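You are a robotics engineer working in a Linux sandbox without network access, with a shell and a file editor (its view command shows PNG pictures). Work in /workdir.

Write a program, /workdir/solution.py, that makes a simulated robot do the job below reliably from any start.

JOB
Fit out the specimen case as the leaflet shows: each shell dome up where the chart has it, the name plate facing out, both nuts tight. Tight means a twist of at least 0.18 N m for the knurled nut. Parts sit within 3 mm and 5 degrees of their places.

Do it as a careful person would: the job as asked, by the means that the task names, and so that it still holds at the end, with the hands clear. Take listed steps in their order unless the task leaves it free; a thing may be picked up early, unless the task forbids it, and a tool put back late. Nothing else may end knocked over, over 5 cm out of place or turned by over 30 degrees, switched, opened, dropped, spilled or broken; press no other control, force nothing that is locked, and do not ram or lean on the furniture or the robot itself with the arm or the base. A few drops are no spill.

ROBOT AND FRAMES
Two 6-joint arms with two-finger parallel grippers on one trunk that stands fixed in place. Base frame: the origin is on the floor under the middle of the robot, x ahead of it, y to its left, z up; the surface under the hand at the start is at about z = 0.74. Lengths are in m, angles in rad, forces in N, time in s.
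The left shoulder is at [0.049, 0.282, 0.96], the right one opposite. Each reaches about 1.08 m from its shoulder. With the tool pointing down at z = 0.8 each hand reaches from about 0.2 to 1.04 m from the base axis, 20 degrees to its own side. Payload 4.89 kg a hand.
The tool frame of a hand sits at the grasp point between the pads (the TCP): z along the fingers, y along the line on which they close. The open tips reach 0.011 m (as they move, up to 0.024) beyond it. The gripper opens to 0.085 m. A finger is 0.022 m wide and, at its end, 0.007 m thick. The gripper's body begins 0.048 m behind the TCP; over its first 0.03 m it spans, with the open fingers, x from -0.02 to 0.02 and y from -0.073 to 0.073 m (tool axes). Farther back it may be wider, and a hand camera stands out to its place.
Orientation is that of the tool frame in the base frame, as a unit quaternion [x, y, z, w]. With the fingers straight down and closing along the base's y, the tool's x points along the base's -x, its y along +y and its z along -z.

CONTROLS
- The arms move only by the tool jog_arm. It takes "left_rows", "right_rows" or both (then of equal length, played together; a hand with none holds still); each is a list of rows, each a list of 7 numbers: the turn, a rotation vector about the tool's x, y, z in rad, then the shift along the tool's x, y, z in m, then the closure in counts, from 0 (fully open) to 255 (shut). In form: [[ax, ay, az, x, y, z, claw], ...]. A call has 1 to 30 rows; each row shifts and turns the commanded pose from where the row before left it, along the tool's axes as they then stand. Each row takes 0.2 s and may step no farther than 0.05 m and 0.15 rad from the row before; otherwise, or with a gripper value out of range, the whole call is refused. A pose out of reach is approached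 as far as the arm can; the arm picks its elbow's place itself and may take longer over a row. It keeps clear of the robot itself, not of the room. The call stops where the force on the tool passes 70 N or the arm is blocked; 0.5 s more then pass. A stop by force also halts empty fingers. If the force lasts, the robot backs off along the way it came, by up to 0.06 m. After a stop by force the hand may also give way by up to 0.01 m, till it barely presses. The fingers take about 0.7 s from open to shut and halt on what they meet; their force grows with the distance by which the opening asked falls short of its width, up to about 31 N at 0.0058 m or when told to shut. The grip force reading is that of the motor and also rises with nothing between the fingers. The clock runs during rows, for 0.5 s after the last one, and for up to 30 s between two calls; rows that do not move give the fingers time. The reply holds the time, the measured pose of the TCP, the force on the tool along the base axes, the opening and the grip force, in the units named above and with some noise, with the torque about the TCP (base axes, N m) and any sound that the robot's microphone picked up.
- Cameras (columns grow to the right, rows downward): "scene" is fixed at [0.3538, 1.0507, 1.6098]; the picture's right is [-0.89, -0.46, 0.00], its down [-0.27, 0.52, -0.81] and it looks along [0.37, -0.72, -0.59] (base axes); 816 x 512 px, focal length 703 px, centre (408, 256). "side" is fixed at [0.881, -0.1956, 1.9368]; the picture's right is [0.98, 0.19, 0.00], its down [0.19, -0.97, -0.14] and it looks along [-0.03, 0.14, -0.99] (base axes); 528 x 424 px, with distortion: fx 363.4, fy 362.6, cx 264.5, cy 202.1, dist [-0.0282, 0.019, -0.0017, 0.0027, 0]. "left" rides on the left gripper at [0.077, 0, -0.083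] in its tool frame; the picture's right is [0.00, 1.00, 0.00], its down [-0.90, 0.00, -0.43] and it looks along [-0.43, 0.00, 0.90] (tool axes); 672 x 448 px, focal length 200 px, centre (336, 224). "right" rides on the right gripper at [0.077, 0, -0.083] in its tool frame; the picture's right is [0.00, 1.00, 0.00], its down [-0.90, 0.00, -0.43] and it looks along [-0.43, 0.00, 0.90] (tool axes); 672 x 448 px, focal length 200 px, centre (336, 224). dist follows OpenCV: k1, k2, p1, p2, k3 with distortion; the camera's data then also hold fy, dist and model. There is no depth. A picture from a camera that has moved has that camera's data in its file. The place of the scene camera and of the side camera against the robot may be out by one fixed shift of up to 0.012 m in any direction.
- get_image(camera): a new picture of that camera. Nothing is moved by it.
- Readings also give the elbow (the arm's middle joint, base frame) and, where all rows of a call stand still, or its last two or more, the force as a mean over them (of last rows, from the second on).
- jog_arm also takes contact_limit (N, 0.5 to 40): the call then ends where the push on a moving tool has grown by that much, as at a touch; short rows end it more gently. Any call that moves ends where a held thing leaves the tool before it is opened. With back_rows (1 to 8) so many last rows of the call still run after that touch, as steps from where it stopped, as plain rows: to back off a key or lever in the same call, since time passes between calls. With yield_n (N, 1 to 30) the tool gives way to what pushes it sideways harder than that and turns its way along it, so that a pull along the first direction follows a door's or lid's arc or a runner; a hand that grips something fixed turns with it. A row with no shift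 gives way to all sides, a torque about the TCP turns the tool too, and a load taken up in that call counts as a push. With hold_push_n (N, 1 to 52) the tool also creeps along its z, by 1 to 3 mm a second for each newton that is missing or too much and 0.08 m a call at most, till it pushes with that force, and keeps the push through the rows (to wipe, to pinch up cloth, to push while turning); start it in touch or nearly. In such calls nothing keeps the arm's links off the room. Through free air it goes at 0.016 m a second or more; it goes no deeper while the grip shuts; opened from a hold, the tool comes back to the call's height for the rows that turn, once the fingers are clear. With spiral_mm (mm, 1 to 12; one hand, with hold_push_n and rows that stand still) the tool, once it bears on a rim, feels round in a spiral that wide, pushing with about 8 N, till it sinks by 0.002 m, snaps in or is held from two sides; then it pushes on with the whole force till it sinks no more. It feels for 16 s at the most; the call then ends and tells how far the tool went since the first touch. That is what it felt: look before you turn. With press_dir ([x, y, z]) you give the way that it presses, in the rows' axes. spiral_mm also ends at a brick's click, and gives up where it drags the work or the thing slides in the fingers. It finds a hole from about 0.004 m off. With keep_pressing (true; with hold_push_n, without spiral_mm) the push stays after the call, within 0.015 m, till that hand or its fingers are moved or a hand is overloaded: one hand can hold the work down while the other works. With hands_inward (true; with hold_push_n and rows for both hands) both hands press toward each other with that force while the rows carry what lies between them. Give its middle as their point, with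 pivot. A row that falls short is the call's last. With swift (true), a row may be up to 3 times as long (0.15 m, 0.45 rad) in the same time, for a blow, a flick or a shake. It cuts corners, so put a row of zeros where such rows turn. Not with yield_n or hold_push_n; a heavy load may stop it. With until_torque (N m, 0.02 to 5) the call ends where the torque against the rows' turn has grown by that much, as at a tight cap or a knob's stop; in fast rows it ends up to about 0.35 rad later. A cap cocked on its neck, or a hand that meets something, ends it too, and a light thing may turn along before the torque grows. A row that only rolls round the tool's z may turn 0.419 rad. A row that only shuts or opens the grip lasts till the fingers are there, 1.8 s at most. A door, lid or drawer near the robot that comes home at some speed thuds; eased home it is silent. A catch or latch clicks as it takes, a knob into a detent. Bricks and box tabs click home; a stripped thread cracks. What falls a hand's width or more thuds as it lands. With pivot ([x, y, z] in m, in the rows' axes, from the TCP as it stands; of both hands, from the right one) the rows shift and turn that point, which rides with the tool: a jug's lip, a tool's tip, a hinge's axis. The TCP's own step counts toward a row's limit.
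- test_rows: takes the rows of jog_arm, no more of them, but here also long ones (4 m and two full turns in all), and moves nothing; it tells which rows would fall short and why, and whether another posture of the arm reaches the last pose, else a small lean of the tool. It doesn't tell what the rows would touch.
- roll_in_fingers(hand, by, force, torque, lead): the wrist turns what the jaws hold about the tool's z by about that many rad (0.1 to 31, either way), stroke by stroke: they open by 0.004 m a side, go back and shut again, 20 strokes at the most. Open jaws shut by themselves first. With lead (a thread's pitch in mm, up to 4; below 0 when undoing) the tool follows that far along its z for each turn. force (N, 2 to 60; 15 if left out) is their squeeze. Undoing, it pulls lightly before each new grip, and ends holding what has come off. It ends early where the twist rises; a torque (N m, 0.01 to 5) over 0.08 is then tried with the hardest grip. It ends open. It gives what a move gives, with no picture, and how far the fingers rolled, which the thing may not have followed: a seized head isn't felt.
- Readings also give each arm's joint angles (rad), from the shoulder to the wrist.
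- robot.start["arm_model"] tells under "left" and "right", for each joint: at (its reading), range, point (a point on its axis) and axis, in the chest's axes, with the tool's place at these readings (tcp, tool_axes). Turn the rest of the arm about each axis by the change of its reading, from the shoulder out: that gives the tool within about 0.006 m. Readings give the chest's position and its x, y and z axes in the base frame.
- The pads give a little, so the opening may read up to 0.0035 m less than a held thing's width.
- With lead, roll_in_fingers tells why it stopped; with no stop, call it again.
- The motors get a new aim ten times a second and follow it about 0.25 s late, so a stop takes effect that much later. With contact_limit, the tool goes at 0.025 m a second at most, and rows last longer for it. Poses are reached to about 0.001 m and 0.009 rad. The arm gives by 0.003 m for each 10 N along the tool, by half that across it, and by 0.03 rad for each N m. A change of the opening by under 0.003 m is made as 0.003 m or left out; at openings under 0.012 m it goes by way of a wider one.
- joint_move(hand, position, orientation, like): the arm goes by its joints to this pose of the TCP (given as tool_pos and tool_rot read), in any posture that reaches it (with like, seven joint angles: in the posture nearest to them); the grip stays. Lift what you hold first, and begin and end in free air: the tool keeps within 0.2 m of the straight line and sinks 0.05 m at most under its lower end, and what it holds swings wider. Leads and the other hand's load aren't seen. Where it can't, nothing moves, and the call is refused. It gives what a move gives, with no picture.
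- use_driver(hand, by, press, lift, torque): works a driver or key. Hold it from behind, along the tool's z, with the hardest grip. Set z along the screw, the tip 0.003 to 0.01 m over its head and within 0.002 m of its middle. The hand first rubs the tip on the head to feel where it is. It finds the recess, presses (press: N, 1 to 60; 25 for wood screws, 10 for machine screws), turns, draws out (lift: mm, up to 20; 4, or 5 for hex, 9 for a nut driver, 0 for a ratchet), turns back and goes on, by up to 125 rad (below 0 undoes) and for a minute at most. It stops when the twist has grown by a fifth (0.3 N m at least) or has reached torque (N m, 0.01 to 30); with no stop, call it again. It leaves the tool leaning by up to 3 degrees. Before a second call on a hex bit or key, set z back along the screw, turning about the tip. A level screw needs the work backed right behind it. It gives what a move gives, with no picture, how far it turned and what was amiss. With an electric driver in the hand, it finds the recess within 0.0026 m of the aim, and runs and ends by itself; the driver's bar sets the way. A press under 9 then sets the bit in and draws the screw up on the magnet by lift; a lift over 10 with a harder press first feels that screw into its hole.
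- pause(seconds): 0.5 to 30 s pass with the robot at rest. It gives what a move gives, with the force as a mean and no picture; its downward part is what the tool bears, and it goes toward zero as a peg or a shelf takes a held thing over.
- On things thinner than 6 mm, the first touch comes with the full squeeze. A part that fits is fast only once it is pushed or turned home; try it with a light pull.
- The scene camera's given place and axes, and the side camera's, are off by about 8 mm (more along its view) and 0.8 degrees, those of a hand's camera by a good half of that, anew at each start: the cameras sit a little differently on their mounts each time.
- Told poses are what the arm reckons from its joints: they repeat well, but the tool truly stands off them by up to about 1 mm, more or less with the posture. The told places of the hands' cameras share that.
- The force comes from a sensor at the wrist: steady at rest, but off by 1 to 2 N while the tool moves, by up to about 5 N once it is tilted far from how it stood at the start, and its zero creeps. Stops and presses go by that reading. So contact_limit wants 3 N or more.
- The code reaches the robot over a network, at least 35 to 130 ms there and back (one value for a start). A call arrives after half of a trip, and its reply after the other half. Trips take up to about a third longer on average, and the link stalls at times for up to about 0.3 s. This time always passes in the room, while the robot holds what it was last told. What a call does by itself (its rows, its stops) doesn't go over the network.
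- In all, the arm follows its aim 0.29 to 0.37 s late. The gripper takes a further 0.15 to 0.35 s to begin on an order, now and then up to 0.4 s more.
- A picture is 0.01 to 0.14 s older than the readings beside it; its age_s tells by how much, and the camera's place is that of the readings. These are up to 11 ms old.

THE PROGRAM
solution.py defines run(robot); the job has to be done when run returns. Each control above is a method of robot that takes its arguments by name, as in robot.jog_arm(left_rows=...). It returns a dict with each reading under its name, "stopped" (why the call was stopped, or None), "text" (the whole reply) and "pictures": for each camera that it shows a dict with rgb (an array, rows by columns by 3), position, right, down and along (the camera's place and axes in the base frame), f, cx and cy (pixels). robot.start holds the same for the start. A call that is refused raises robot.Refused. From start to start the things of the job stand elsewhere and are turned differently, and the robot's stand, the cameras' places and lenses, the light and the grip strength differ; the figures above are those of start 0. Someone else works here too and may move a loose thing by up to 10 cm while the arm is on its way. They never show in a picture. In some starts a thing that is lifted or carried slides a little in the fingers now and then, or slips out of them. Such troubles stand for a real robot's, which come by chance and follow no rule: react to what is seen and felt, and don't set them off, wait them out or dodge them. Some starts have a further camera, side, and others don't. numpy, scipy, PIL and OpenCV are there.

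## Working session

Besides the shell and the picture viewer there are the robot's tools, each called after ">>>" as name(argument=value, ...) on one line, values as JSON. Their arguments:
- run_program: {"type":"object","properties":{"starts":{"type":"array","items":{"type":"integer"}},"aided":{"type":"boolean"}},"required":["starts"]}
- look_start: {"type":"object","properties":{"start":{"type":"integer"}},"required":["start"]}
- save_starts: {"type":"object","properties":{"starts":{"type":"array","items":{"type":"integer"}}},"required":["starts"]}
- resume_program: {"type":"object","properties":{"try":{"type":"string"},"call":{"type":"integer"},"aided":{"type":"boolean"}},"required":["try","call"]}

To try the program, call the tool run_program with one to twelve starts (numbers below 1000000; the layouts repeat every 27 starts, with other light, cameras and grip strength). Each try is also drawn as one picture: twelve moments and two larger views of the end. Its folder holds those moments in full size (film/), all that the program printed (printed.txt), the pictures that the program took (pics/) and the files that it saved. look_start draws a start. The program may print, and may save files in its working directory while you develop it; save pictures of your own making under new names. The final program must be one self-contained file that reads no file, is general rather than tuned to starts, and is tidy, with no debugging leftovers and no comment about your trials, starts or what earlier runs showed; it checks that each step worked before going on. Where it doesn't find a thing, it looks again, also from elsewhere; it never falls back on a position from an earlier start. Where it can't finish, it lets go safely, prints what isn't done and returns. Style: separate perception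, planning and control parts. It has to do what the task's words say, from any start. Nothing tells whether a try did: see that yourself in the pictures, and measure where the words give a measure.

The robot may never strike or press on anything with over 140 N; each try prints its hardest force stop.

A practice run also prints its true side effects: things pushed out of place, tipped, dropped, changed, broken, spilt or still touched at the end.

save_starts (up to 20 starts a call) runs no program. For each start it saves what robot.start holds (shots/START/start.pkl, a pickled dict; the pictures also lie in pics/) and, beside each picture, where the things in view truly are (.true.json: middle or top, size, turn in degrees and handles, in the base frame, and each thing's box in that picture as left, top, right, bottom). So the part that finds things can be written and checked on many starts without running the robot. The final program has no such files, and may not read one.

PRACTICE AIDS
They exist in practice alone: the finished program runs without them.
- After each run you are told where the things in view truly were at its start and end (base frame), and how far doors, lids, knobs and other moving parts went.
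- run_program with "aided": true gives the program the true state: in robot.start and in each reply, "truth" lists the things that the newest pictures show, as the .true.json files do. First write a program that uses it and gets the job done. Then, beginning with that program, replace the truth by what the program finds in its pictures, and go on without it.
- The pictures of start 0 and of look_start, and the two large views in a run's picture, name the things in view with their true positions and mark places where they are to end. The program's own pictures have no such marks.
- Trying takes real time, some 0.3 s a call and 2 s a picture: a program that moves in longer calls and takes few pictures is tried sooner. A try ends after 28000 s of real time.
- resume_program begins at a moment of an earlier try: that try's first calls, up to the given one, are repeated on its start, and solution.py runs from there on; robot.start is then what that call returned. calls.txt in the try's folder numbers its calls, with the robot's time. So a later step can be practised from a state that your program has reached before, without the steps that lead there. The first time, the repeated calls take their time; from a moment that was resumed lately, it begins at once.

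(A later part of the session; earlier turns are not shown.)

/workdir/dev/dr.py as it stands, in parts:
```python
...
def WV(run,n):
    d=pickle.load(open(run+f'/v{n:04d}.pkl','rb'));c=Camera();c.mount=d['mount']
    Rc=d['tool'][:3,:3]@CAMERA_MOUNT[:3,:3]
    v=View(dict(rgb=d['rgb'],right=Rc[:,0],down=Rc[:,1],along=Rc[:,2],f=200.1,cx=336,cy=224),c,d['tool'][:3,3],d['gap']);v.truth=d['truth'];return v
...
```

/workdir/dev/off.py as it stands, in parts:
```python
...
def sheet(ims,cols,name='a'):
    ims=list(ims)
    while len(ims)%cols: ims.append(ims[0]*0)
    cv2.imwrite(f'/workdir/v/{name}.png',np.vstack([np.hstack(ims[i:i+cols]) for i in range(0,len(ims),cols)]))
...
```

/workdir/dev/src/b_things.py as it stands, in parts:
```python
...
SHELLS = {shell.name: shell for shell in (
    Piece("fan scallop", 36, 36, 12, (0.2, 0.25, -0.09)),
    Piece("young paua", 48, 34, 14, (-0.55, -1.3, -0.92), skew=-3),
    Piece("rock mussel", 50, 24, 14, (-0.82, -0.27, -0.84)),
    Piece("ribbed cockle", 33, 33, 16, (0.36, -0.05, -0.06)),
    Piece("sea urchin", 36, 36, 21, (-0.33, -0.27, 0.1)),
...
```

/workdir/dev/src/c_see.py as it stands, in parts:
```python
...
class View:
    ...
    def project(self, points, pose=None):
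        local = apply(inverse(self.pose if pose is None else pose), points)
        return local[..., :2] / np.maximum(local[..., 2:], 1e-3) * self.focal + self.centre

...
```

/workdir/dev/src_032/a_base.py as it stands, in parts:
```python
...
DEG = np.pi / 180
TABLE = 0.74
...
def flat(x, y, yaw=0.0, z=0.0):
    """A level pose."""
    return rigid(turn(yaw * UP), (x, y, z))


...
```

```bash
cd /workdir/dev; cat src/d_shells.py src/z_debug.py; cat build.py off.py ed.py dr.py lg.sh
```

```text
# ---- Shells and nuts.


def appearance(colours):
    return np.stack([colours.mean(axis=-1), redness(colours), yellowness(colours)], axis=-1)


def disc(inner, outer, step):
    half = int(outer / step)
    radius = np.hypot(*np.mgrid[-half:half + 1, -half:half + 1]) * step
    kernel = ((radius >= inner) & (radius <= outer)).astype(np.float32)
    return kernel / kernel.sum()


def mean_over(image, kernel):
    return cv2.filter2D(image.astype(np.float32), -1, kernel, borderType=cv2.BORDER_CONSTANT)


def colour_match(looks, shell):
    """Near 1 where the colour is the shell's, allowing for shade and for paler or deeper tints."""
    colour = np.array(shell.colour)
    spread = np.array([0.16, 0.04, 0.04]) + np.array([0.2, 0.2, 0.2]) * abs(colour) + 0.08 * np.hypot(*colour[1:])
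    return np.exp(-0.25 * (((looks - colour) / spread) ** 2).sum(axis=-1))


def bare_table(looks):
    return (abs(looks[..., 0] + 0.1) < 0.35) & (abs(looks[..., 1]) < 0.06) & (abs(looks[..., 2] - 0.02) < 0.09)


def find_shells(views, shells, blank):
    """Rough places of those of the shells that lie on the table."""
    grid = Grid((0.56, -0.7), (1.12, 0.7), 2 * MM)
    core, halo = disc(0, 10 * MM, grid.step), disc(28 * MM, 35 * MM, grid.step)
    points = grid.points(TABLE + 8 * MM)
    scores, count = np.zeros((len(shells), *points.shape[:2])), 0.4
    for view in views:
        colours, valid = top_down(view, grid, TABLE + 8 * MM)
        valid &= ~hidden_behind(points.reshape(-1, 3), view.pose[:3, 3], blank, -3 * MM).reshape(valid.shape)
        looks = appearance(np.log(mean_over(np.exp(colours), core).clip(1e-3)))
        alone = mean_over(bare_table(appearance(cv2.blur(colours, (3, 3)))) & valid, halo)
        alone /= np.maximum(mean_over(valid, halo), 0.4)
        weight = (mean_over(valid, core) > 0.95) * np.minimum(1, 0.3 / np.linalg.norm(points - view.pose[:3, 3], axis=2))
        scores += [weight * alone * ndimage.maximum_filter(colour_match(looks, shell), 3) for shell in shells]
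        count = count + weight
    scores = ndimage.gaussian_filter(scores / count, (0, 2, 2))
    best = scores.max(axis=0)
    cells = np.argwhere((best == ndimage.maximum_filter(best, 25)) & (best > 0.08))
    table = ndimage.maximum_filter(scores, (1, 7, 7))[:, cells[:, 0], cells[:, 1]]
    return {shells[k]: flat(*grid.place(*cells[j]), 0, TABLE)
            for k, j in zip(*linear_sum_assignment(-table)) if table[k, j] > 0.08}


COLOUR_OVER_SHADE = appearance(np.eye(3)) * (0.35, 0.7, 0.7)


def shell_pattern(shell, scale=0.96, tint_weight=0.5, emphasis=np.eye(3)):
    colour = np.array(shell.colour) * (0.5, 1, 1)

    def tint(colours):
        looks = appearance(cv2.GaussianBlur(colours, (0, 0), 1.0)) * (0.5, 1, 1)
        along = looks @ colour / (colour @ colour)
        across = np.linalg.norm(looks - along[..., None] * colour, axis=-1) / np.linalg.norm(colour)
        return 0.5 * (along - 0.7 * across)

    outline = shell.outline(scale, 150)
    tangents = np.roll(outline, -1, axis=0) - np.roll(outline, 1, axis=0)
    return Pattern(0.3 * shell.height * MM, [np.c_[outline, tangents]], tint,
                   [shell.outline(share, 120) for share in (0.6, 0.7, 0.8, 0.9)],
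                   [shell.outline(share, 120) for share in (1.04, 1.12, 1.2)], tint_weight, emphasis)


def locate_piece(view, piece, rough, radius, blank):
    """The pose of a piece that lies within that radius of the rough one, and the score of the match.

    The colour tells which piece it is; the rim alone tells exactly where, since shade misleads the colour.
    """
    def slide(pattern, grid, yaws):
        return slide_pattern(pattern, [view], grid, yaws, blank * (grid is wide), rough[2, 3])

    wide = Grid.around(rough, radius + 32 * MM, 1.2 * MM)
    if piece in NUTS:
        return slide(NUT_PATTERN, Grid.around(slide(NUT_PATTERN, wide, [0])[0], 36 * MM, 0.5 * MM), [0])
    yaws = np.arange(0, 360 / piece.arms if piece.arms else 180 if piece.oblong else 1, 6) * DEG
    pose, score = slide(shell_pattern(piece), wide, yaws)
    near = Grid.around(pose, piece.length * MM / 2 + 6 * MM, 0.4 * MM)
    if len(yaws) > 1:
        yaws = yaw_of(slide(shell_pattern(piece, 0.96, 0, COLOUR_OVER_SHADE), near, yaws)[0]) + np.arange(-4, 4.1) * DEG
    rims = [slide(shell_pattern(piece, scale, 0, COLOUR_OVER_SHADE), near, yaws) for scale in (0.92, 0.95, 0.98, 1.01)]
    return max(rims, key=lambda rim: rim[1])[0], score


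NUT_PATTERN = Pattern(
    NUT_HEIGHT, [top_edges(NUT, np.eye(4), NUT_HEIGHT)], yellowness,
    [ring((0, 0, 0), radius * MM, 40)[0][:, :2] for radius in (6, 8, 10, 12)],
    [ring((0, 0, 0), radius * MM, 60)[0][:, :2] for radius in (22, 26)])


def find_nuts(views, blank):
    """Rough places of what looks like a nut on the table, the likeliest first."""
    grid, blank, places = Grid((0.58, -0.85), (1.08, 0.45), 1.5 * MM), list(blank), []
    for _ in range(4):
        pose, score = slide_pattern(NUT_PATTERN, views, grid, [0], blank)
        if score < 0.5:
            break
        places.append(pose)
        blank.append(Body(NUTS[0].bulk, pose))
    return places


def touching_planes(view, shell, place):
    """Planes through the camera that touch a shell's silhouette all round: their outward normals and distances."""
    z, grid, eye = TABLE + shell.height * MM / 2, Grid.around(place, 0.045, 0.5 * MM), view.pose[:3, 3]
    colours, valid = top_down(view, grid, z)
    foreign = ~bare_table(appearance(cv2.GaussianBlur(colours, (0, 0), 1.5))) & valid
    labels, _ = ndimage.label(ndimage.binary_opening(ndimage.binary_fill_holes(foreign), disc(0, 3 * MM, grid.step)))
    near = np.linalg.norm(grid.points(z)[..., :2] - place[:2, 3], axis=2) < 0.015
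    blob = grid.points(z)[labels == np.bincount(labels[near & (labels > 0)], minlength=2)[1:].argmax() + 1, :2]
    if not len(blob):
        return np.zeros((0, 4))
    outward = ring((0, 0, 0), 1, 24)[0][:, :2]
    planes = np.c_[outward, ((blob - eye[:2]) @ outward.T).max(axis=0) / (eye[2] - z)]
    planes /= np.linalg.norm(planes, axis=1, keepdims=True)
    return np.c_[planes, planes @ eye]


def shell_attitude(views, shell, place):
    """The pose in which a shell may rest on the table that best fills its silhouettes in the views."""
    planes = np.vstack([touching_planes(view, shell, place) for view in views])
    normals, spins = planes[:, :3], np.arange(0, 180 if shell.oblong else 72 if shell.arms else 1, 12)
    angles = np.array(list(product(np.arange(0, 360, 12), (0, 105, 118, 130, 145, 160, 172), spins)))
    slopes, dome, best = np.c_[normals[:, :2], np.ones(len(planes))], shell.dome(), (np.inf, place)
    for rotation in Rotation.from_euler("ZYZ", angles, degrees=True).as_matrix():
        points = dome @ rotation.T
        z = TABLE - points[:, 2].min()
        gaps, trust = planes[:, 3] - (points @ normals.T).max(axis=0) - normals[:, 2] * z, np.ones(len(planes))
        for _ in range(4):
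            solution = np.linalg.lstsq(slopes * trust[:, None], gaps * trust, rcond=None)[0]
            errors = np.hypot((gaps - slopes @ solution) / MM, 1)
            trust = 1 / errors
        if np.log(errors).mean() < best[0]:
            best = np.log(errors).mean(), rigid(rotation, (*solution[:2], z))
    return best[1]


def holder_shows(views, case_pose):
    """Whether the foot of the brass holder lies before the wall at -y of that pose."""
    holder = np.array([(x, -84, 3) for x in range(-24, 25, 2)]) * MM
    beside = np.array([(s * x, -84, 3) for x in range(50, 76, 2) for s in (1, -1)]) * MM
    votes = []
    for view in views:
        eye = apply(inverse(case_pose), view.pose[:3, 3])
        pixels = [view.project(apply(case_pose, points)) for points in (holder, beside)]
        if eye[1] < -0.085 and min(view.sees(p).mean() for p in pixels) > 0.9:
            tints = [np.median(yellowness(np.log(np.maximum(view.sample(p[None]), 0) + 8))) for p in pixels]
            votes.append(tints[0] - tints[1])
    return bool(votes) and np.median(votes) > 0.25


import pickle,os,traceback
def ps(p): return '(%.1f %.1f %.1f yaw %.2f)'%(*(p[:3,3]*1000),yaw_of(p)/DEG)
def ms(c):
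    d=inverse(CAMERA_MOUNT)@c.mount;return np.round(np.r_[d[:3,3],turn_vector(d[:3,:3])]*1000,1)
class Spy:
    def __init__(s,r): s.r=r;s.start=r.start;s.Refused=r.Refused;s.n=CALL0;s.truth=None;s.log=open('log.txt','w')
    def __getattr__(s,name):
        def f(**kw):
            o=getattr(s.r,name)(**kw);s.n+=1
            if o.get('pictures'): s.truth=o.get('truth')
            side='left' if 'left_rows' in kw or kw.get('hand')=='left' else 'right'
            if name not in('get_image','test_rows'):
                print(s.n,name,side,len(kw.get(side+'_rows',[])),{k:v for k,v in kw.items() if 'rows' not in k},'t',o['time'],o[side+'_tool_pos'],o[side+'_tool_rot'],'F',o[side+'_ft_force'],'M',o[side+'_moment'],'gap',o[side+'_finger_gap'],o[side+'_finger_force'],o['stopped'],'|',' '.join(l for l in o['text'].split('\n') if not l.startswith(('left_','right_','chest','time'))),file=s.log,flush=True)
            else: print(s.n,name,kw.get('camera'),file=s.log,flush=True)
            return o
        return f
_print=print
def fmt(x):
    if isinstance(x,(float,np.floating)): return '%.2f'%x
    if isinstance(x,np.ndarray): return str(np.round(x,2))
    return str(x)
def note(*a):
    if a and a[0] is not None: _print('   #',*map(fmt,a),file=SPY[0].log,flush=True)
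def print(*a,**k):
    if 'file' not in k and SPY: _print('   #!',*a,file=SPY[0].log,flush=True);a=(SPY[0].n,)+a
    _print(*a,**k)
SPY=[]
_look=Hand.look
def _look2(self):
    v=_look(self);v.n=SPY[0].n
    pickle.dump(dict(rgb=v.rgb.astype(np.uint8),tool=v.tool,mount=v.camera.mount,gap=self.gap,side=self.side,truth=SPY[0].truth),open('v%04d.pkl'%v.n,'wb'));return v
Hand.look=_look2
def dump(job):
    bodies=[]
    def d(o):
        if isinstance(o,Body):
            if not any(o is b for b in bodies): bodies.append(o)
            return ('Body',([k for k,v in globals().items() if v is o.shape]+[o.shape.boxes])[0],o.pose,o.freedom,[o is b for b in bodies].index(True))
        if isinstance(o,Hand): return ('Hand',o.aim,o.opening,o.camera.mount)
        if isinstance(o,list): return ('list',[d(x) for x in o])
        if isinstance(o,dict): return ('dict',{getattr(k,'name',k):d(x) for k,x in o.items()})
        if isinstance(o,Piece): return ('piece',o.name)
        if isinstance(o,set): return ('raw',set())
        return ('raw',o)
    return {k:d(v) for k,v in vars(job).items()}
BODIES={}
def undump(d,old=None):
    P={**SHELLS,**{n.name:n for n in NUTS}}
    if d[0]=='Body': return BODIES.setdefault(d[4],Body(globals()[d[1]] if isinstance(d[1],str) else Shape(np.zeros((0,3)),np.zeros((0,3)),d[1]),d[2],d[3]))
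    if d[0]=='Hand': old.aim,old.opening,old.camera.mount=d[1:];return old
    if d[0]=='list': return [undump(x) for x in d[1]]
    if d[0]=='dict': return {P.get(k,k):undump(x) for k,x in d[1].items()}
    if d[0]=='piece': return P[d[1]]
    return d[1]
def _cp(job,name):
    pickle.dump((SPY[0].n,dump(job)),open('state_%s.pkl'%name.replace(' ','_'),'wb'));note('DONE',name)
Job.checkpoint=_cp
def _true(job,piece,pose):
    for t in SPY[0].truth or []:
        if t['name']==piece.name:
            P=flat(*t['centre'][:2],t['yaw']*DEG,t['foot_top_z'][0]);return 'TRUE '+ps(inverse(job.case.pose)@P)+' tilt %s'%t['tilt']
    return ''
Job.true=_true
def final(job,name='final'):
    import json
    o=SPY[0].get_image(camera='scene');json.dump(o.get('truth'),open(name+'.json','w'))
def run(robot):
    SPY.clear();BODIES.clear();SPY.append(Spy(robot));job=Job(SPY[0])
    if STATE:
        import base64
        for k,d in pickle.loads(base64.b64decode(STATE)).items(): setattr(job,k,undump(d,getattr(job,k,None)))
    try:
        for st in STAGES:
            if '\n' in st: exec(st,dict(globals(),job=job,self=job,R=job.right,L=job.left));continue
            first,last=st.replace('_',' ').split(':');on=not first;stop=False
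            for stage,steps in job.stages().items():
                if 'shells' in stage and job.case is None: continue
                todo=[]
                for s in steps():
                    on=on or s[0]==first
                    if on and not stop: todo.append(s)
                    stop=stop or s[0]==last
                undone=job.finish(todo)
                if undone:
                    print('FAILED',undone)
                    if stage[:4] in('find','brin','cali') or stage=='the lid': break
                if stage=='checking the shells' and todo: job.park(job.left);final(job,'open')
                if stop: break
        for h in (job.left,job.right): job.park(h)
        final(job)
    except Exception: print(traceback.format_exc()[-700:])
# python3 build.py stage1,stage2 [state.pkl]   |  python3 build.py final
import sys,glob,pickle,base64
src=''.join(open(f).read() for f in sorted(glob.glob('/workdir/dev/src/[a-y]_*.py')))
if sys.argv[1]=='final': src=''.join(l for l in src.splitlines(True) if not l.lstrip().startswith('note(')).rstrip()+'\n'
else:
    st,n=None,0
    if len(sys.argv)>2:
        n,d=pickle.load(open(sys.argv[2],'rb'));n=int(sys.argv[3]) if len(sys.argv)>3 else n;st=base64.b64encode(pickle.dumps(d)).decode();print('resume at call',n)
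    stages=[open(s[1:]).read() if s[0]=='@' else s for s in sys.argv[1].split(',')]
    src+=f"STAGES={stages!r}\nSTATE={st!r}\nCALL0={n}\n"+open('/workdir/dev/src/z_debug.py').read()
open('/workdir/solution.py','w').write(src);compile(src,'s','exec')
# offline helpers
import glob,pickle,json,sys,time,os
for _f in sorted(glob.glob('/workdir/dev/src/[a-y]_*.py')): exec(compile(open(_f).read(),_f,'exec'))
def V(f,cam):
    p=pickle.load(open(f,'rb'));return View(p,cam,p['tp'],p['gap'])
def truth(s):
    out={}
    for f in glob.glob(f'/workdir/shots/{s}/pics/*.true.json'):
        d=json.load(open(f));d=d if isinstance(d,list) else d.get('things',d)
        for t in d: out[(t['name'],tuple(t['centre']))]=t
    return list(out.values())
def draw(view,bodies,sc=2):
    im=cv2.resize(view.rgb[:,:,::-1].astype(np.uint8),None,fx=sc,fy=sc,interpolation=cv2.INTER_CUBIC)
    for b in bodies:
        P=apply(b.pose,b.shape.points);uv=view.project(P);ok=view.sees(uv)&~hidden_behind(P,view.pose[:3,3],bodies)
        for u in uv[ok]: cv2.circle(im,tuple(np.round((u+.5)*sc-.5).astype(int)),1,(255,0,0),-1)
    return np.ascontiguousarray(im[::-1,::-1])
def sheet(ims,cols,name='a'):
    ims=list(ims)
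    while len(ims)%cols: ims.append(ims[0]*0)
    cv2.imwrite(f'/workdir/v/{name}.png',np.vstack([np.hstack(ims[i:i+cols]) for i in range(0,len(ims),cols)]))
def ps(p): return '(%.1f %.1f %.1f yaw %.2f)'%(*(p[:3,3]*1000),yaw_of(p)/DEG)
def ms(c):
    d=inverse(CAMERA_MOUNT)@c.mount;return np.round(np.r_[d[:3,3],turn_vector(d[:3,:3])]*1000,1)
def W(run,n):
    f=glob.glob(f'/workdir/runs/{run}*/v{n:04d}.pkl')[0];d=pickle.load(open(f,'rb'));c=Camera();c.mount=d['mount']
    Rc=d['tool'][:3,:3]@CAMERA_MOUNT[:3,:3]
    return View(dict(rgb=d['rgb'],right=Rc[:,0],down=Rc[:,1],along=Rc[:,2],f=200.1,cx=336,cy=224),c,d['tool'][:3,3],d['gap'])
def state(run,st): return pickle.load(open(glob.glob(f'/workdir/runs/{run}*/state_{st}.pkl')[0],'rb'))[1]
import glob
def sub(*pairs):
    """old,new,old,new... ; old may be (from,to). Finds the file by itself; reports and skips what fails."""
    for a,b in zip(pairs[::2],pairs[1::2]):
        key=a[0] if isinstance(a,tuple) else a
        hits=[(p,s) for p in glob.glob('/workdir/dev/src/*.py') for s in [open(p).read()] for _ in range(s.count(key))]
        if len(hits)!=1: print('SKIPPED',len(hits),repr(key[:90]));continue
        p,s=hits[0]
        if isinstance(a,tuple):
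            i=s.index(a[0]);j=s.find(a[1],i) if a[1] else len(s)
            if j<0: print('SKIPPED no end',a);continue
            s=s[:i]+b+s[j:]
        else: s=s.replace(a,b)
        open(p,'w').write(s)
from off import *
import re
def drops(pat='029'):
    out=[]
    for run in sorted(glob.glob(f'/workdir/runs/{pat}*'),key=lambda r:int(r.split('start')[1])):
        sh={}
        for l in open(run+'/log.txt'):
            m=re.match(r'\s+# SHOT (\w+) (\d+)',l)
            if m: sh.setdefault(m[1],[]).append(int(m[2]))
        for tag,ns in sh.items(): out.append((run,tag,ns,pickle.load(open(run+f'/drop_{tag}.pkl','rb'))))
    return out
def WV(run,n):
    d=pickle.load(open(run+f'/v{n:04d}.pkl','rb'));c=Camera();c.mount=d['mount']
    Rc=d['tool'][:3,:3]@CAMERA_MOUNT[:3,:3]
    v=View(dict(rgb=d['rgb'],right=Rc[:,0],down=Rc[:,1],along=Rc[:,2],f=200.1,cx=336,cy=224),c,d['tool'][:3,3],d['gap']);v.truth=d['truth'];return v
if __name__=='__main__':
    ims=[]
    for i,(run,tag,ns,d) in enumerate(drops()):
        v=WV(run,ns[0]);name={'0':'long divider','5':'name plate'}.get(tag,'short divider')
        T=min((t for t in v.truth if t['name']==name),key=lambda t:np.hypot(*(np.array(t['centre'][:2])-d[0][:2,3]))+.02*abs(wrap(t['yaw']*DEG-yaw_of(d[0]),np.pi)),default=None)
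        if T: print(i,run.split('_')[-1],tag,'from',ps(d[0]),'moved',np.round((np.array(T['centre'])-np.r_[d[0][:2,3],TABLE])*1e3),'dyaw %.0f'%(wrap(T['yaw']*DEG-yaw_of(d[0]))/DEG),'tilt',T['tilt'],T['foot_top_z'])
        u=v.project(np.r_[d[0][:2,3],.76]).astype(int)
        im=cv2.getRectSubPix(v.rgb[:,:,::-1].astype(np.uint8),(220,170),(float(u[0]),float(u[1])))[::-1,::-1]
        im=cv2.resize(np.ascontiguousarray(im),None,fx=1.5,fy=1.5,interpolation=cv2.INTER_CUBIC);cv2.putText(im,f'{i}',(3,18),0,.7,(0,0,255),2);ims.append(im)
    sheet(ims,6)
#!/bin/bash
# lg.sh run from to
f=$(ls -d /workdir/runs/$1*|head -1)/log.txt
awk -v a=$2 -v b=$3 '{ if ($1 ~ /^[0-9]+$/) n=$1; if (n>=a && n<=b) print }' $f | sed -e 's/| \(left\|right\) joints allow[^]]*\]//' -e 's/jog_arm //' -e 's/; the commanded pose now.*got//' -e 's/ None//' -e 's/ {}//' | cut -c1-${4:-230}
```

>>> run_program(starts=[0,2,3,4], aided=true)

```text
start 0: the program ran to its end; ended at 487 s after 244 calls; force stops 0; side effects: none; picture: runs/033_start0/film.png
truly, at the start (base frame, m): specimen case middle [0.901, -0.05, 0.767], turned -90.0 degrees; long divider middle [0.812, -0.284, 0.761], turned -5.0 degrees; short divider middle [0.922, -0.4, 0.761], turned -95.0 degrees; short divider middle [0.88, -0.396, 0.761], turned -95.0 degrees; short divider middle [0.838, -0.392, 0.761], turned -95.0 degrees; short divider middle [0.796, -0.388, 0.761], turned -95.0 degrees; name plate middle [0.733, -0.382, 0.762], turned -95.0 degrees; fan scallop middle [0.645, 0.409, 0.746], turned -157.0 degrees; young paua middle [0.854, 0.272, 0.747], turned -160.0 degrees; rock mussel middle [0.808, 0.39, 0.747], turned 52.0 degrees; ribbed cockle middle [0.879, 0.18, 0.748], turned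 41.0 degrees; sea urchin middle [0.781, 0.246, 0.75], turned 57.0 degrees; spotted cowrie middle [0.654, 0.238, 0.75], turned 173.0 degrees; turban snail middle [0.712, 0.423, 0.752], turned 104.0 degrees; violet snail middle [0.688, 0.299, 0.75], turned -143.0 degrees; cushion star middle [0.914, 0.395, 0.746], turned 99.0 degrees
truly, at the end (base frame, m): specimen case middle [0.696, -0.037, 0.767], turned -90.0 degrees; long divider middle [0.812, -0.284, 0.761], turned -5.0 degrees; short divider middle [0.922, -0.4, 0.761], turned -95.0 degrees; short divider middle [0.88, -0.396, 0.761], turned -95.0 degrees; short divider middle [0.838, -0.392, 0.761], turned -95.0 degrees; short divider middle [0.796, -0.388, 0.761], turned -95.0 degrees; name plate middle [0.733, -0.382, 0.762], turned -95.0 degrees; fan scallop middle [0.652, 0.412, 0.746], turned -159.0 degrees; young paua middle [0.699, -0.031, 0.755], turned 0.0 degrees; rock mussel middle [0.7, -0.037, 0.766], turned 1.0 degrees; ribbed cockle middle [0.879, 0.18, 0.748], turned 41.0 degrees; sea urchin middle [0.79, 0.523, 0.75], turned 144.0 degrees; spotted cowrie middle [0.654, 0.238, 0.75], turned 173.0 degrees; turban snail middle [0.712, 0.423, 0.752], turned 104.0 degrees; violet snail middle [0.688, 0.299, 0.75], turned -143.0 degrees; cushion star middle [0.914, 0.395, 0.746], turned 99.0 degrees
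223 sea urchin the sea urchin is not where it was
solution.py:1978: RuntimeWarning: invalid value encountered in arccos
  note("attitude", shell.name, ps(pose), "tilt", np.arccos(pose[2, 2]) / DEG, self.true(shell, pose))
240 fan scallop the left hand missed its grip

start 2: the program ran to its end; ended at 432 s after 204 calls; force stops 0; side effects: none; picture: runs/033_start2/film.png
truly, at the start (base frame, m): specimen case middle [0.9, 0.038, 0.767], turned -89.0 degrees; long divider middle [0.829, -0.192, 0.761], turned -1.0 degrees; short divider middle [0.948, -0.299, 0.761], turned -91.0 degrees; short divider middle [0.906, -0.298, 0.761], turned -91.0 degrees; short divider middle [0.864, -0.298, 0.761], turned -91.0 degrees; short divider middle [0.822, -0.297, 0.761], turned -91.0 degrees; name plate middle [0.758, -0.296, 0.762], turned -91.0 degrees; fan scallop middle [0.832, 0.301, 0.746], turned -50.0 degrees; young paua middle [0.973, 0.528, 0.747], turned 84.0 degrees; rock mussel middle [0.735, 0.327, 0.747], turned 79.0 degrees; ribbed cockle middle [0.706, 0.589, 0.748], turned -23.0 degrees; sea urchin middle [0.883, 0.39, 0.75], turned -26.0 degrees; spotted cowrie middle [0.821, 0.537, 0.75], turned -81.0 degrees; turban snail middle [0.956, 0.322, 0.752], turned 134.0 degrees; violet snail middle [0.886, 0.477, 0.75], turned 77.0 degrees; cushion star middle [0.657, 0.284, 0.746], turned -45.0 degrees
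truly, at the end (base frame, m): specimen case middle [0.715, 0.05, 0.767], turned -90.0 degrees; long divider middle [0.829, -0.192, 0.761], turned -1.0 degrees; short divider middle [0.948, -0.299, 0.761], turned -91.0 degrees; short divider middle [0.906, -0.298, 0.761], turned -91.0 degrees; short divider middle [0.864, -0.298, 0.761], turned -91.0 degrees; short divider middle [0.822, -0.297, 0.761], turned -91.0 degrees; name plate middle [0.758, -0.296, 0.762], turned -91.0 degrees; fan scallop middle [0.728, 0.085, 0.754], turned -164.0 degrees; young paua middle [0.973, 0.528, 0.747], turned 84.0 degrees; rock mussel middle [0.729, 0.366, 0.746], turned 18.0 degrees; ribbed cockle middle [0.706, 0.589, 0.748], turned -23.0 degrees; sea urchin middle [0.761, 0.428, 0.75], turned 19.0 degrees; spotted cowrie middle [0.821, 0.537, 0.75], turned -81.0 degrees; turban snail middle [0.956, 0.322, 0.752], turned 134.0 degrees; violet snail middle [0.886, 0.477, 0.75], turned 77.0 degrees; cushion star middle [0.657, 0.284, 0.746], turned -45.0 degrees
80 sea urchin the sea urchin is not where it was
162 rock mussel the left hand was stopped in row 28 (left hand): the held thing left the tool; the commanded pose is now the measured one
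200 wedge clam the fingers met something beside the wedge clam

start 3: the program ran to its end; ended at 464 s after 242 calls; force stops 0; side effects: none; picture: runs/033_start3/film.png
truly, at the start (base frame, m): specimen case middle [0.913, 0.0, 0.767], turned -91.0 degrees; long divider middle [0.838, -0.249, 0.761], turned 3.0 degrees; short divider middle [0.963, -0.348, 0.761], turned -87.0 degrees; short divider middle [0.921, -0.35, 0.761], turned -87.0 degrees; short divider middle [0.879, -0.352, 0.761], turned -87.0 degrees; short divider middle [0.837, -0.355, 0.761], turned -87.0 degrees; name plate middle [0.773, -0.358, 0.762], turned -87.0 degrees; fan scallop middle [0.97, 0.245, 0.746], turned -179.0 degrees; young paua middle [0.906, 0.374, 0.747], turned 143.0 degrees; rock mussel middle [0.773, 0.24, 0.747], turned -173.0 degrees; ribbed cockle middle [0.63, 0.293, 0.748], turned -43.0 degrees; sea urchin middle [0.79, 0.423, 0.75], turned 64.0 degrees; spotted cowrie middle [0.894, 0.25, 0.75], turned -155.0 degrees; turban snail middle [0.933, 0.453, 0.752], turned 3.0 degrees; violet snail middle [0.692, 0.326, 0.75], turned 60.0 degrees; cushion star middle [0.822, 0.321, 0.746], turned 49.0 degrees
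truly, at the end (base frame, m): specimen case middle [0.707, -0.007, 0.767], turned -89.0 degrees; long divider middle [0.838, -0.249, 0.761], turned 3.0 degrees; short divider middle [0.963, -0.348, 0.761], turned -87.0 degrees; short divider middle [0.921, -0.35, 0.761], turned -87.0 degrees; short divider middle [0.879, -0.352, 0.761], turned -87.0 degrees; short divider middle [0.837, -0.355, 0.761], turned -87.0 degrees; name plate middle [0.773, -0.358, 0.762], turned -87.0 degrees; fan scallop middle [0.97, 0.245, 0.746], turned -179.0 degrees; young paua middle [0.906, 0.374, 0.747], turned 143.0 degrees; rock mussel middle [0.709, 0.015, 0.754], turned 2.0 degrees; ribbed cockle middle [0.63, 0.293, 0.748], turned -43.0 degrees; sea urchin middle [0.708, 0.455, 0.75], turned -141.0 degrees; spotted cowrie middle [0.684, 0.505, 0.749], turned 60.0 degrees; turban snail middle [0.712, -0.093, 0.759], turned -172.0 degrees; violet snail middle [0.732, -0.148, 0.758], turned 8.0 degrees; cushion star middle [0.822, 0.321, 0.746], turned 49.0 degrees
solution.py:1181: RuntimeWarning: invalid value encountered in arccos
  tilt = np.arccos(pose[2, 2])
197 spotted cowrie the hand met something beside the spotted cowrie
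solution.py:1978: RuntimeWarning: invalid value encountered in arccos
  note("attitude", shell.name, ps(pose), "tilt", np.arccos(pose[2, 2]) / DEG, self.true(shell, pose))

start 4: the program ran to its end; ended at 487 s after 234 calls; force stops 0; side effects: none; picture: runs/033_start4/film.png
truly, at the start (base frame, m): specimen case middle [0.896, -0.08, 0.767], turned -90.0 degrees; long divider middle [0.835, -0.322, 0.761], turned 6.0 degrees; short divider middle [0.966, -0.413, 0.761], turned -84.0 degrees; short divider middle [0.924, -0.418, 0.761], turned -84.0 degrees; short divider middle [0.882, -0.422, 0.761], turned -84.0 degrees; short divider middle [0.841, -0.427, 0.761], turned -84.0 degrees; name plate middle [0.777, -0.434, 0.762], turned -84.0 degrees; fan scallop middle [0.755, 0.323, 0.746], turned 87.0 degrees; young paua middle [0.973, 0.175, 0.747], turned 2.0 degrees; rock mussel middle [0.926, 0.453, 0.747], turned 52.0 degrees; ribbed cockle middle [0.817, 0.244, 0.748], turned -69.0 degrees; sea urchin middle [0.659, 0.268, 0.75], turned 76.0 degrees; spotted cowrie middle [0.715, 0.191, 0.75], turned -13.0 degrees; turban snail middle [0.904, 0.209, 0.752], turned 18.0 degrees; violet snail middle [0.855, 0.3, 0.75], turned 179.0 degrees; cushion star middle [0.972, 0.306, 0.746], turned -101.0 degrees
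truly, at the end (base frame, m): specimen case middle [0.707, -0.049, 0.767], turned -87.0 degrees; long divider middle [0.835, -0.322, 0.761], turned 6.0 degrees; short divider middle [0.966, -0.413, 0.761], turned -84.0 degrees; short divider middle [0.924, -0.418, 0.761], turned -84.0 degrees; short divider middle [0.882, -0.422, 0.761], turned -84.0 degrees; short divider middle [0.841, -0.427, 0.761], turned -84.0 degrees; name plate middle [0.777, -0.434, 0.762], turned -84.0 degrees; fan scallop middle [0.755, 0.323, 0.746], turned 87.0 degrees; young paua middle [0.973, 0.175, 0.747], turned 2.0 degrees; rock mussel middle [0.926, 0.453, 0.747], turned 52.0 degrees; ribbed cockle middle [0.817, 0.244, 0.748], turned -69.0 degrees; sea urchin middle [0.676, 0.422, 0.75], turned -165.0 degrees; spotted cowrie middle [0.708, 0.017, 0.757], turned 178.0 degrees; turban snail middle [0.904, 0.209, 0.752], turned 18.0 degrees; violet snail middle [0.712, -0.099, 0.758], turned -162.0 degrees; cushion star middle [0.972, 0.306, 0.746], turned -101.0 degrees
164 sea urchin the sea urchin is not where it was
```

```bash
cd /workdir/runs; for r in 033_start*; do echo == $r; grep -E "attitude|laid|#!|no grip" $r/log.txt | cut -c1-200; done
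```

```text
== 033_start0
   # attitude young paua (855.2 272.2 740.0 yaw -156.00) tilt 0.00 TRUE (-308.6 155.8 0.0 yaw -70.24) tilt 0
   # no grip
   # laid 3.40 31.50
   # attitude young paua (784.5 546.7 754.0 yaw 83.76) tilt 172.00 TRUE (-582.8 89.0 -6.0 yaw 170.76) tilt 170
   # laid 7.22 33.50
   # attitude young paua (794.9 544.6 740.0 yaw -96.00) tilt 0.00 TRUE (-581.8 98.0 0.0 yaw 176.76) tilt 0
   # attitude rock mussel (809.7 390.2 740.0 yaw -132.00) tilt 0.00 TRUE (-426.8 110.3 0.0 yaw 141.76) tilt 0
   # laid 6.80 21.30
   # attitude rock mussel (783.4 533.0 754.1 yaw -83.73) tilt 172.00 TRUE (-568.9 86.9 -6.0 yaw -173.24) tilt 168
   # laid 9.84 23.50
   # attitude rock mussel (787.1 546.3 740.0 yaw 72.00) tilt 0.00 TRUE (-583.8 90.0 0.0 yaw 159.76) tilt 0
   # attitude sea urchin (781.9 246.2 740.0 yaw -168.00) tilt 0.00 TRUE (-282.9 82.7 0.0 yaw 146.76) tilt 0
   # laid 7.72 34.50
   #! sea urchin the sea urchin is not where it was
   # attitude fan scallop (645.8 410.1 740.0 yaw -24.00) tilt nan TRUE (-446.4 -52.6 0.0 yaw -67.24) tilt 0
   #! fan scallop the left hand missed its grip
== 033_start2
   # attitude sea urchin (883.9 390.3 740.0 yaw 0.00) tilt 0.00 TRUE (-338.4 166.7 0.0 yaw 63.61) tilt 0
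   # laid 7.20 33.20
   #! sea urchin the sea urchin is not where it was
   # attitude fan scallop (831.4 301.3 740.0 yaw -132.00) tilt 0.00 TRUE (-249.7 115.1 0.0 yaw 39.61) tilt 0
   # laid 19.61 32.00
   # attitude fan scallop (758.7 405.5 740.0 yaw 96.00) tilt 0.00 TRUE (-344.3 32.7 -10.0 yaw -52.39) tilt 121
   # attitude rock mussel (735.8 324.8 740.0 yaw 84.00) tilt 0.00 TRUE (-276.4 18.2 0.0 yaw 168.61) tilt 0
   # laid 6.93 21.20
   # attitude rock mussel (754.3 368.0 753.8 yaw 81.33) tilt 118.00 TRUE (-312.2 40.5 -6.0 yaw 169.61) tilt 168
   #! rock mussel the left hand was stopped in row 28 (left hand): the held thing left the tool; the commanded pose is now the measured one
   # attitude wedge clam (656.6 385.2 740.0 yaw -72.00) tilt 0.00 
   # laid 21.80 26.40
   # attitude wedge clam (766.2 447.5 740.0 yaw 84.00) tilt 0.00 
   #! wedge clam the fingers met something beside the wedge clam
== 033_start3
   # attitude turban snail (933.0 454.3 740.0 yaw -48.00) tilt 0.00 TRUE (-455.3 229.8 0.0 yaw 92.03) tilt 0
   # laid 7.84 29.70
   # attitude turban snail (715.6 496.7 740.0 yaw -36.00) tilt 0.00 TRUE (-507.0 10.6 -10.0 yaw -80.97) tilt 114
   # attitude sea urchin (790.1 423.2 740.0 yaw 120.00) tilt 0.00 TRUE (-427.7 86.3 0.0 yaw 153.03) tilt 0
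   # laid 7.11 33.70
   # attitude sea urchin (682.9 481.5 740.0 yaw 72.00) tilt 0.00 TRUE (-461.1 3.8 -4.0 yaw -52.97) tilt 170
   # attitude spotted cowrie (894.0 251.2 740.0 yaw 24.00) tilt 0.00 TRUE (-253.0 187.3 0.0 yaw -65.97) tilt 0
   # no grip
   # laid 7.65 24.90
   # attitude spotted cowrie (699.7 495.7 754.9 yaw -56.82) tilt 118.00 TRUE (-511.5 -17.3 -3.0 yaw 151.03) tilt 171
   #! spotted cowrie the hand met something beside the spotted cowrie
   # attitude rock mussel (773.0 240.8 740.0 yaw 12.00) tilt nan TRUE (-245.0 66.2 0.0 yaw -83.97) tilt 0
   # laid 7.41 21.60
   # attitude rock mussel (758.3 393.5 740.0 yaw 84.00) tilt 0.00 TRUE (-399.2 53.8 -6.0 yaw 171.03) tilt 168
== 033_start4
   # attitude wedge clam (830.0 503.4 740.0 yaw -60.00) tilt 0.00 
   # laid 6.72 27.10
   # attitude wedge clam (787.1 522.9 740.0 yaw 72.00) tilt 0.00 
   # attitude spotted cowrie (719.6 173.1 740.0 yaw -60.00) tilt 0.00 TRUE (-239.6 19.2 0.0 yaw 73.73) tilt 0
   # laid 7.41 26.40
   # attitude spotted cowrie (687.0 421.9 740.0 yaw 84.00) tilt 0.00 TRUE (-473.1 0.5 -5.0 yaw -21.27) tilt 165
   # attitude sea urchin (658.5 267.4 740.0 yaw -72.00) tilt 0.00 TRUE (-319.7 -32.3 0.0 yaw 162.73) tilt 0
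   # laid 6.30 34.10
   #! sea urchin the sea urchin is not where it was
   # attitude violet snail (854.0 300.0 740.0 yaw 72.00) tilt 0.00 TRUE (-340.5 165.2 0.0 yaw -94.27) tilt 0
   # laid 7.10 28.10
   # attitude violet snail (799.6 431.6 756.8 yaw -72.00) tilt 118.00 TRUE (-482.7 112.2 -10.0 yaw 120.73) tilt 153
   # laid 6.62 31.20
   # attitude violet snail (815.5 409.9 740.0 yaw 84.00) tilt 0.00 TRUE (-454.8 127.7 -10.0 yaw -74.27) tilt 130
```

```bash
cd /workdir/dev; cat > fx.py <<'E'
from dr import *
def samples(pat='033'):
    out=[]
    for run in sorted(glob.glob(f'/workdir/runs/{pat}*')):
        looks=[]
        for l in open(run+'/log.txt'):
            m=re.match(r'(\d+) get_image left',l)
            if m: looks.append(int(m[1]))
            m=re.match(r'\s+# INSPECTED (\w+ \w+) (\d+) \((\S+) (\S+) (\S+) yaw (\S+)\)',l)
            if m:
                v=WV(run,looks[-1]);T=[t for t in v.truth if t['name']==m[1]]
                out.append((run,SHELLS[m[1]],looks[-4:],flat(float(m[3])/1e3,float(m[4])/1e3,float(m[6])*DEG,TABLE),T[0] if T else None))
    return out
def crop(v,p,half=40,sc=3):
    u=v.project(np.r_[p[:2,3],TABLE+.008])
    im=cv2.getRectSubPix(v.rgb[:,:,::-1].astype(np.uint8),(2*half,2*half),(float(u[0]),float(u[1])))[::-1,::-1]
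    return cv2.resize(np.ascontiguousarray(im),None,fx=sc,fy=sc,interpolation=cv2.INTER_CUBIC)
if __name__=='__main__':
    ims=[]
    for run,sh,ns,p,T in samples():
        if T and T['tilt']==0: continue
        for n in ns:
            im=crop(WV(run,n),p,40,2.4);cv2.putText(im,f"{run[-1]} {sh.name[-6:]} {T and T['tilt']}",(3,14),0,.5,(0,0,255),1);ims.append(im)
    sheet(ims,8)
E
python3 fx.py
```

```text
(no output)
```

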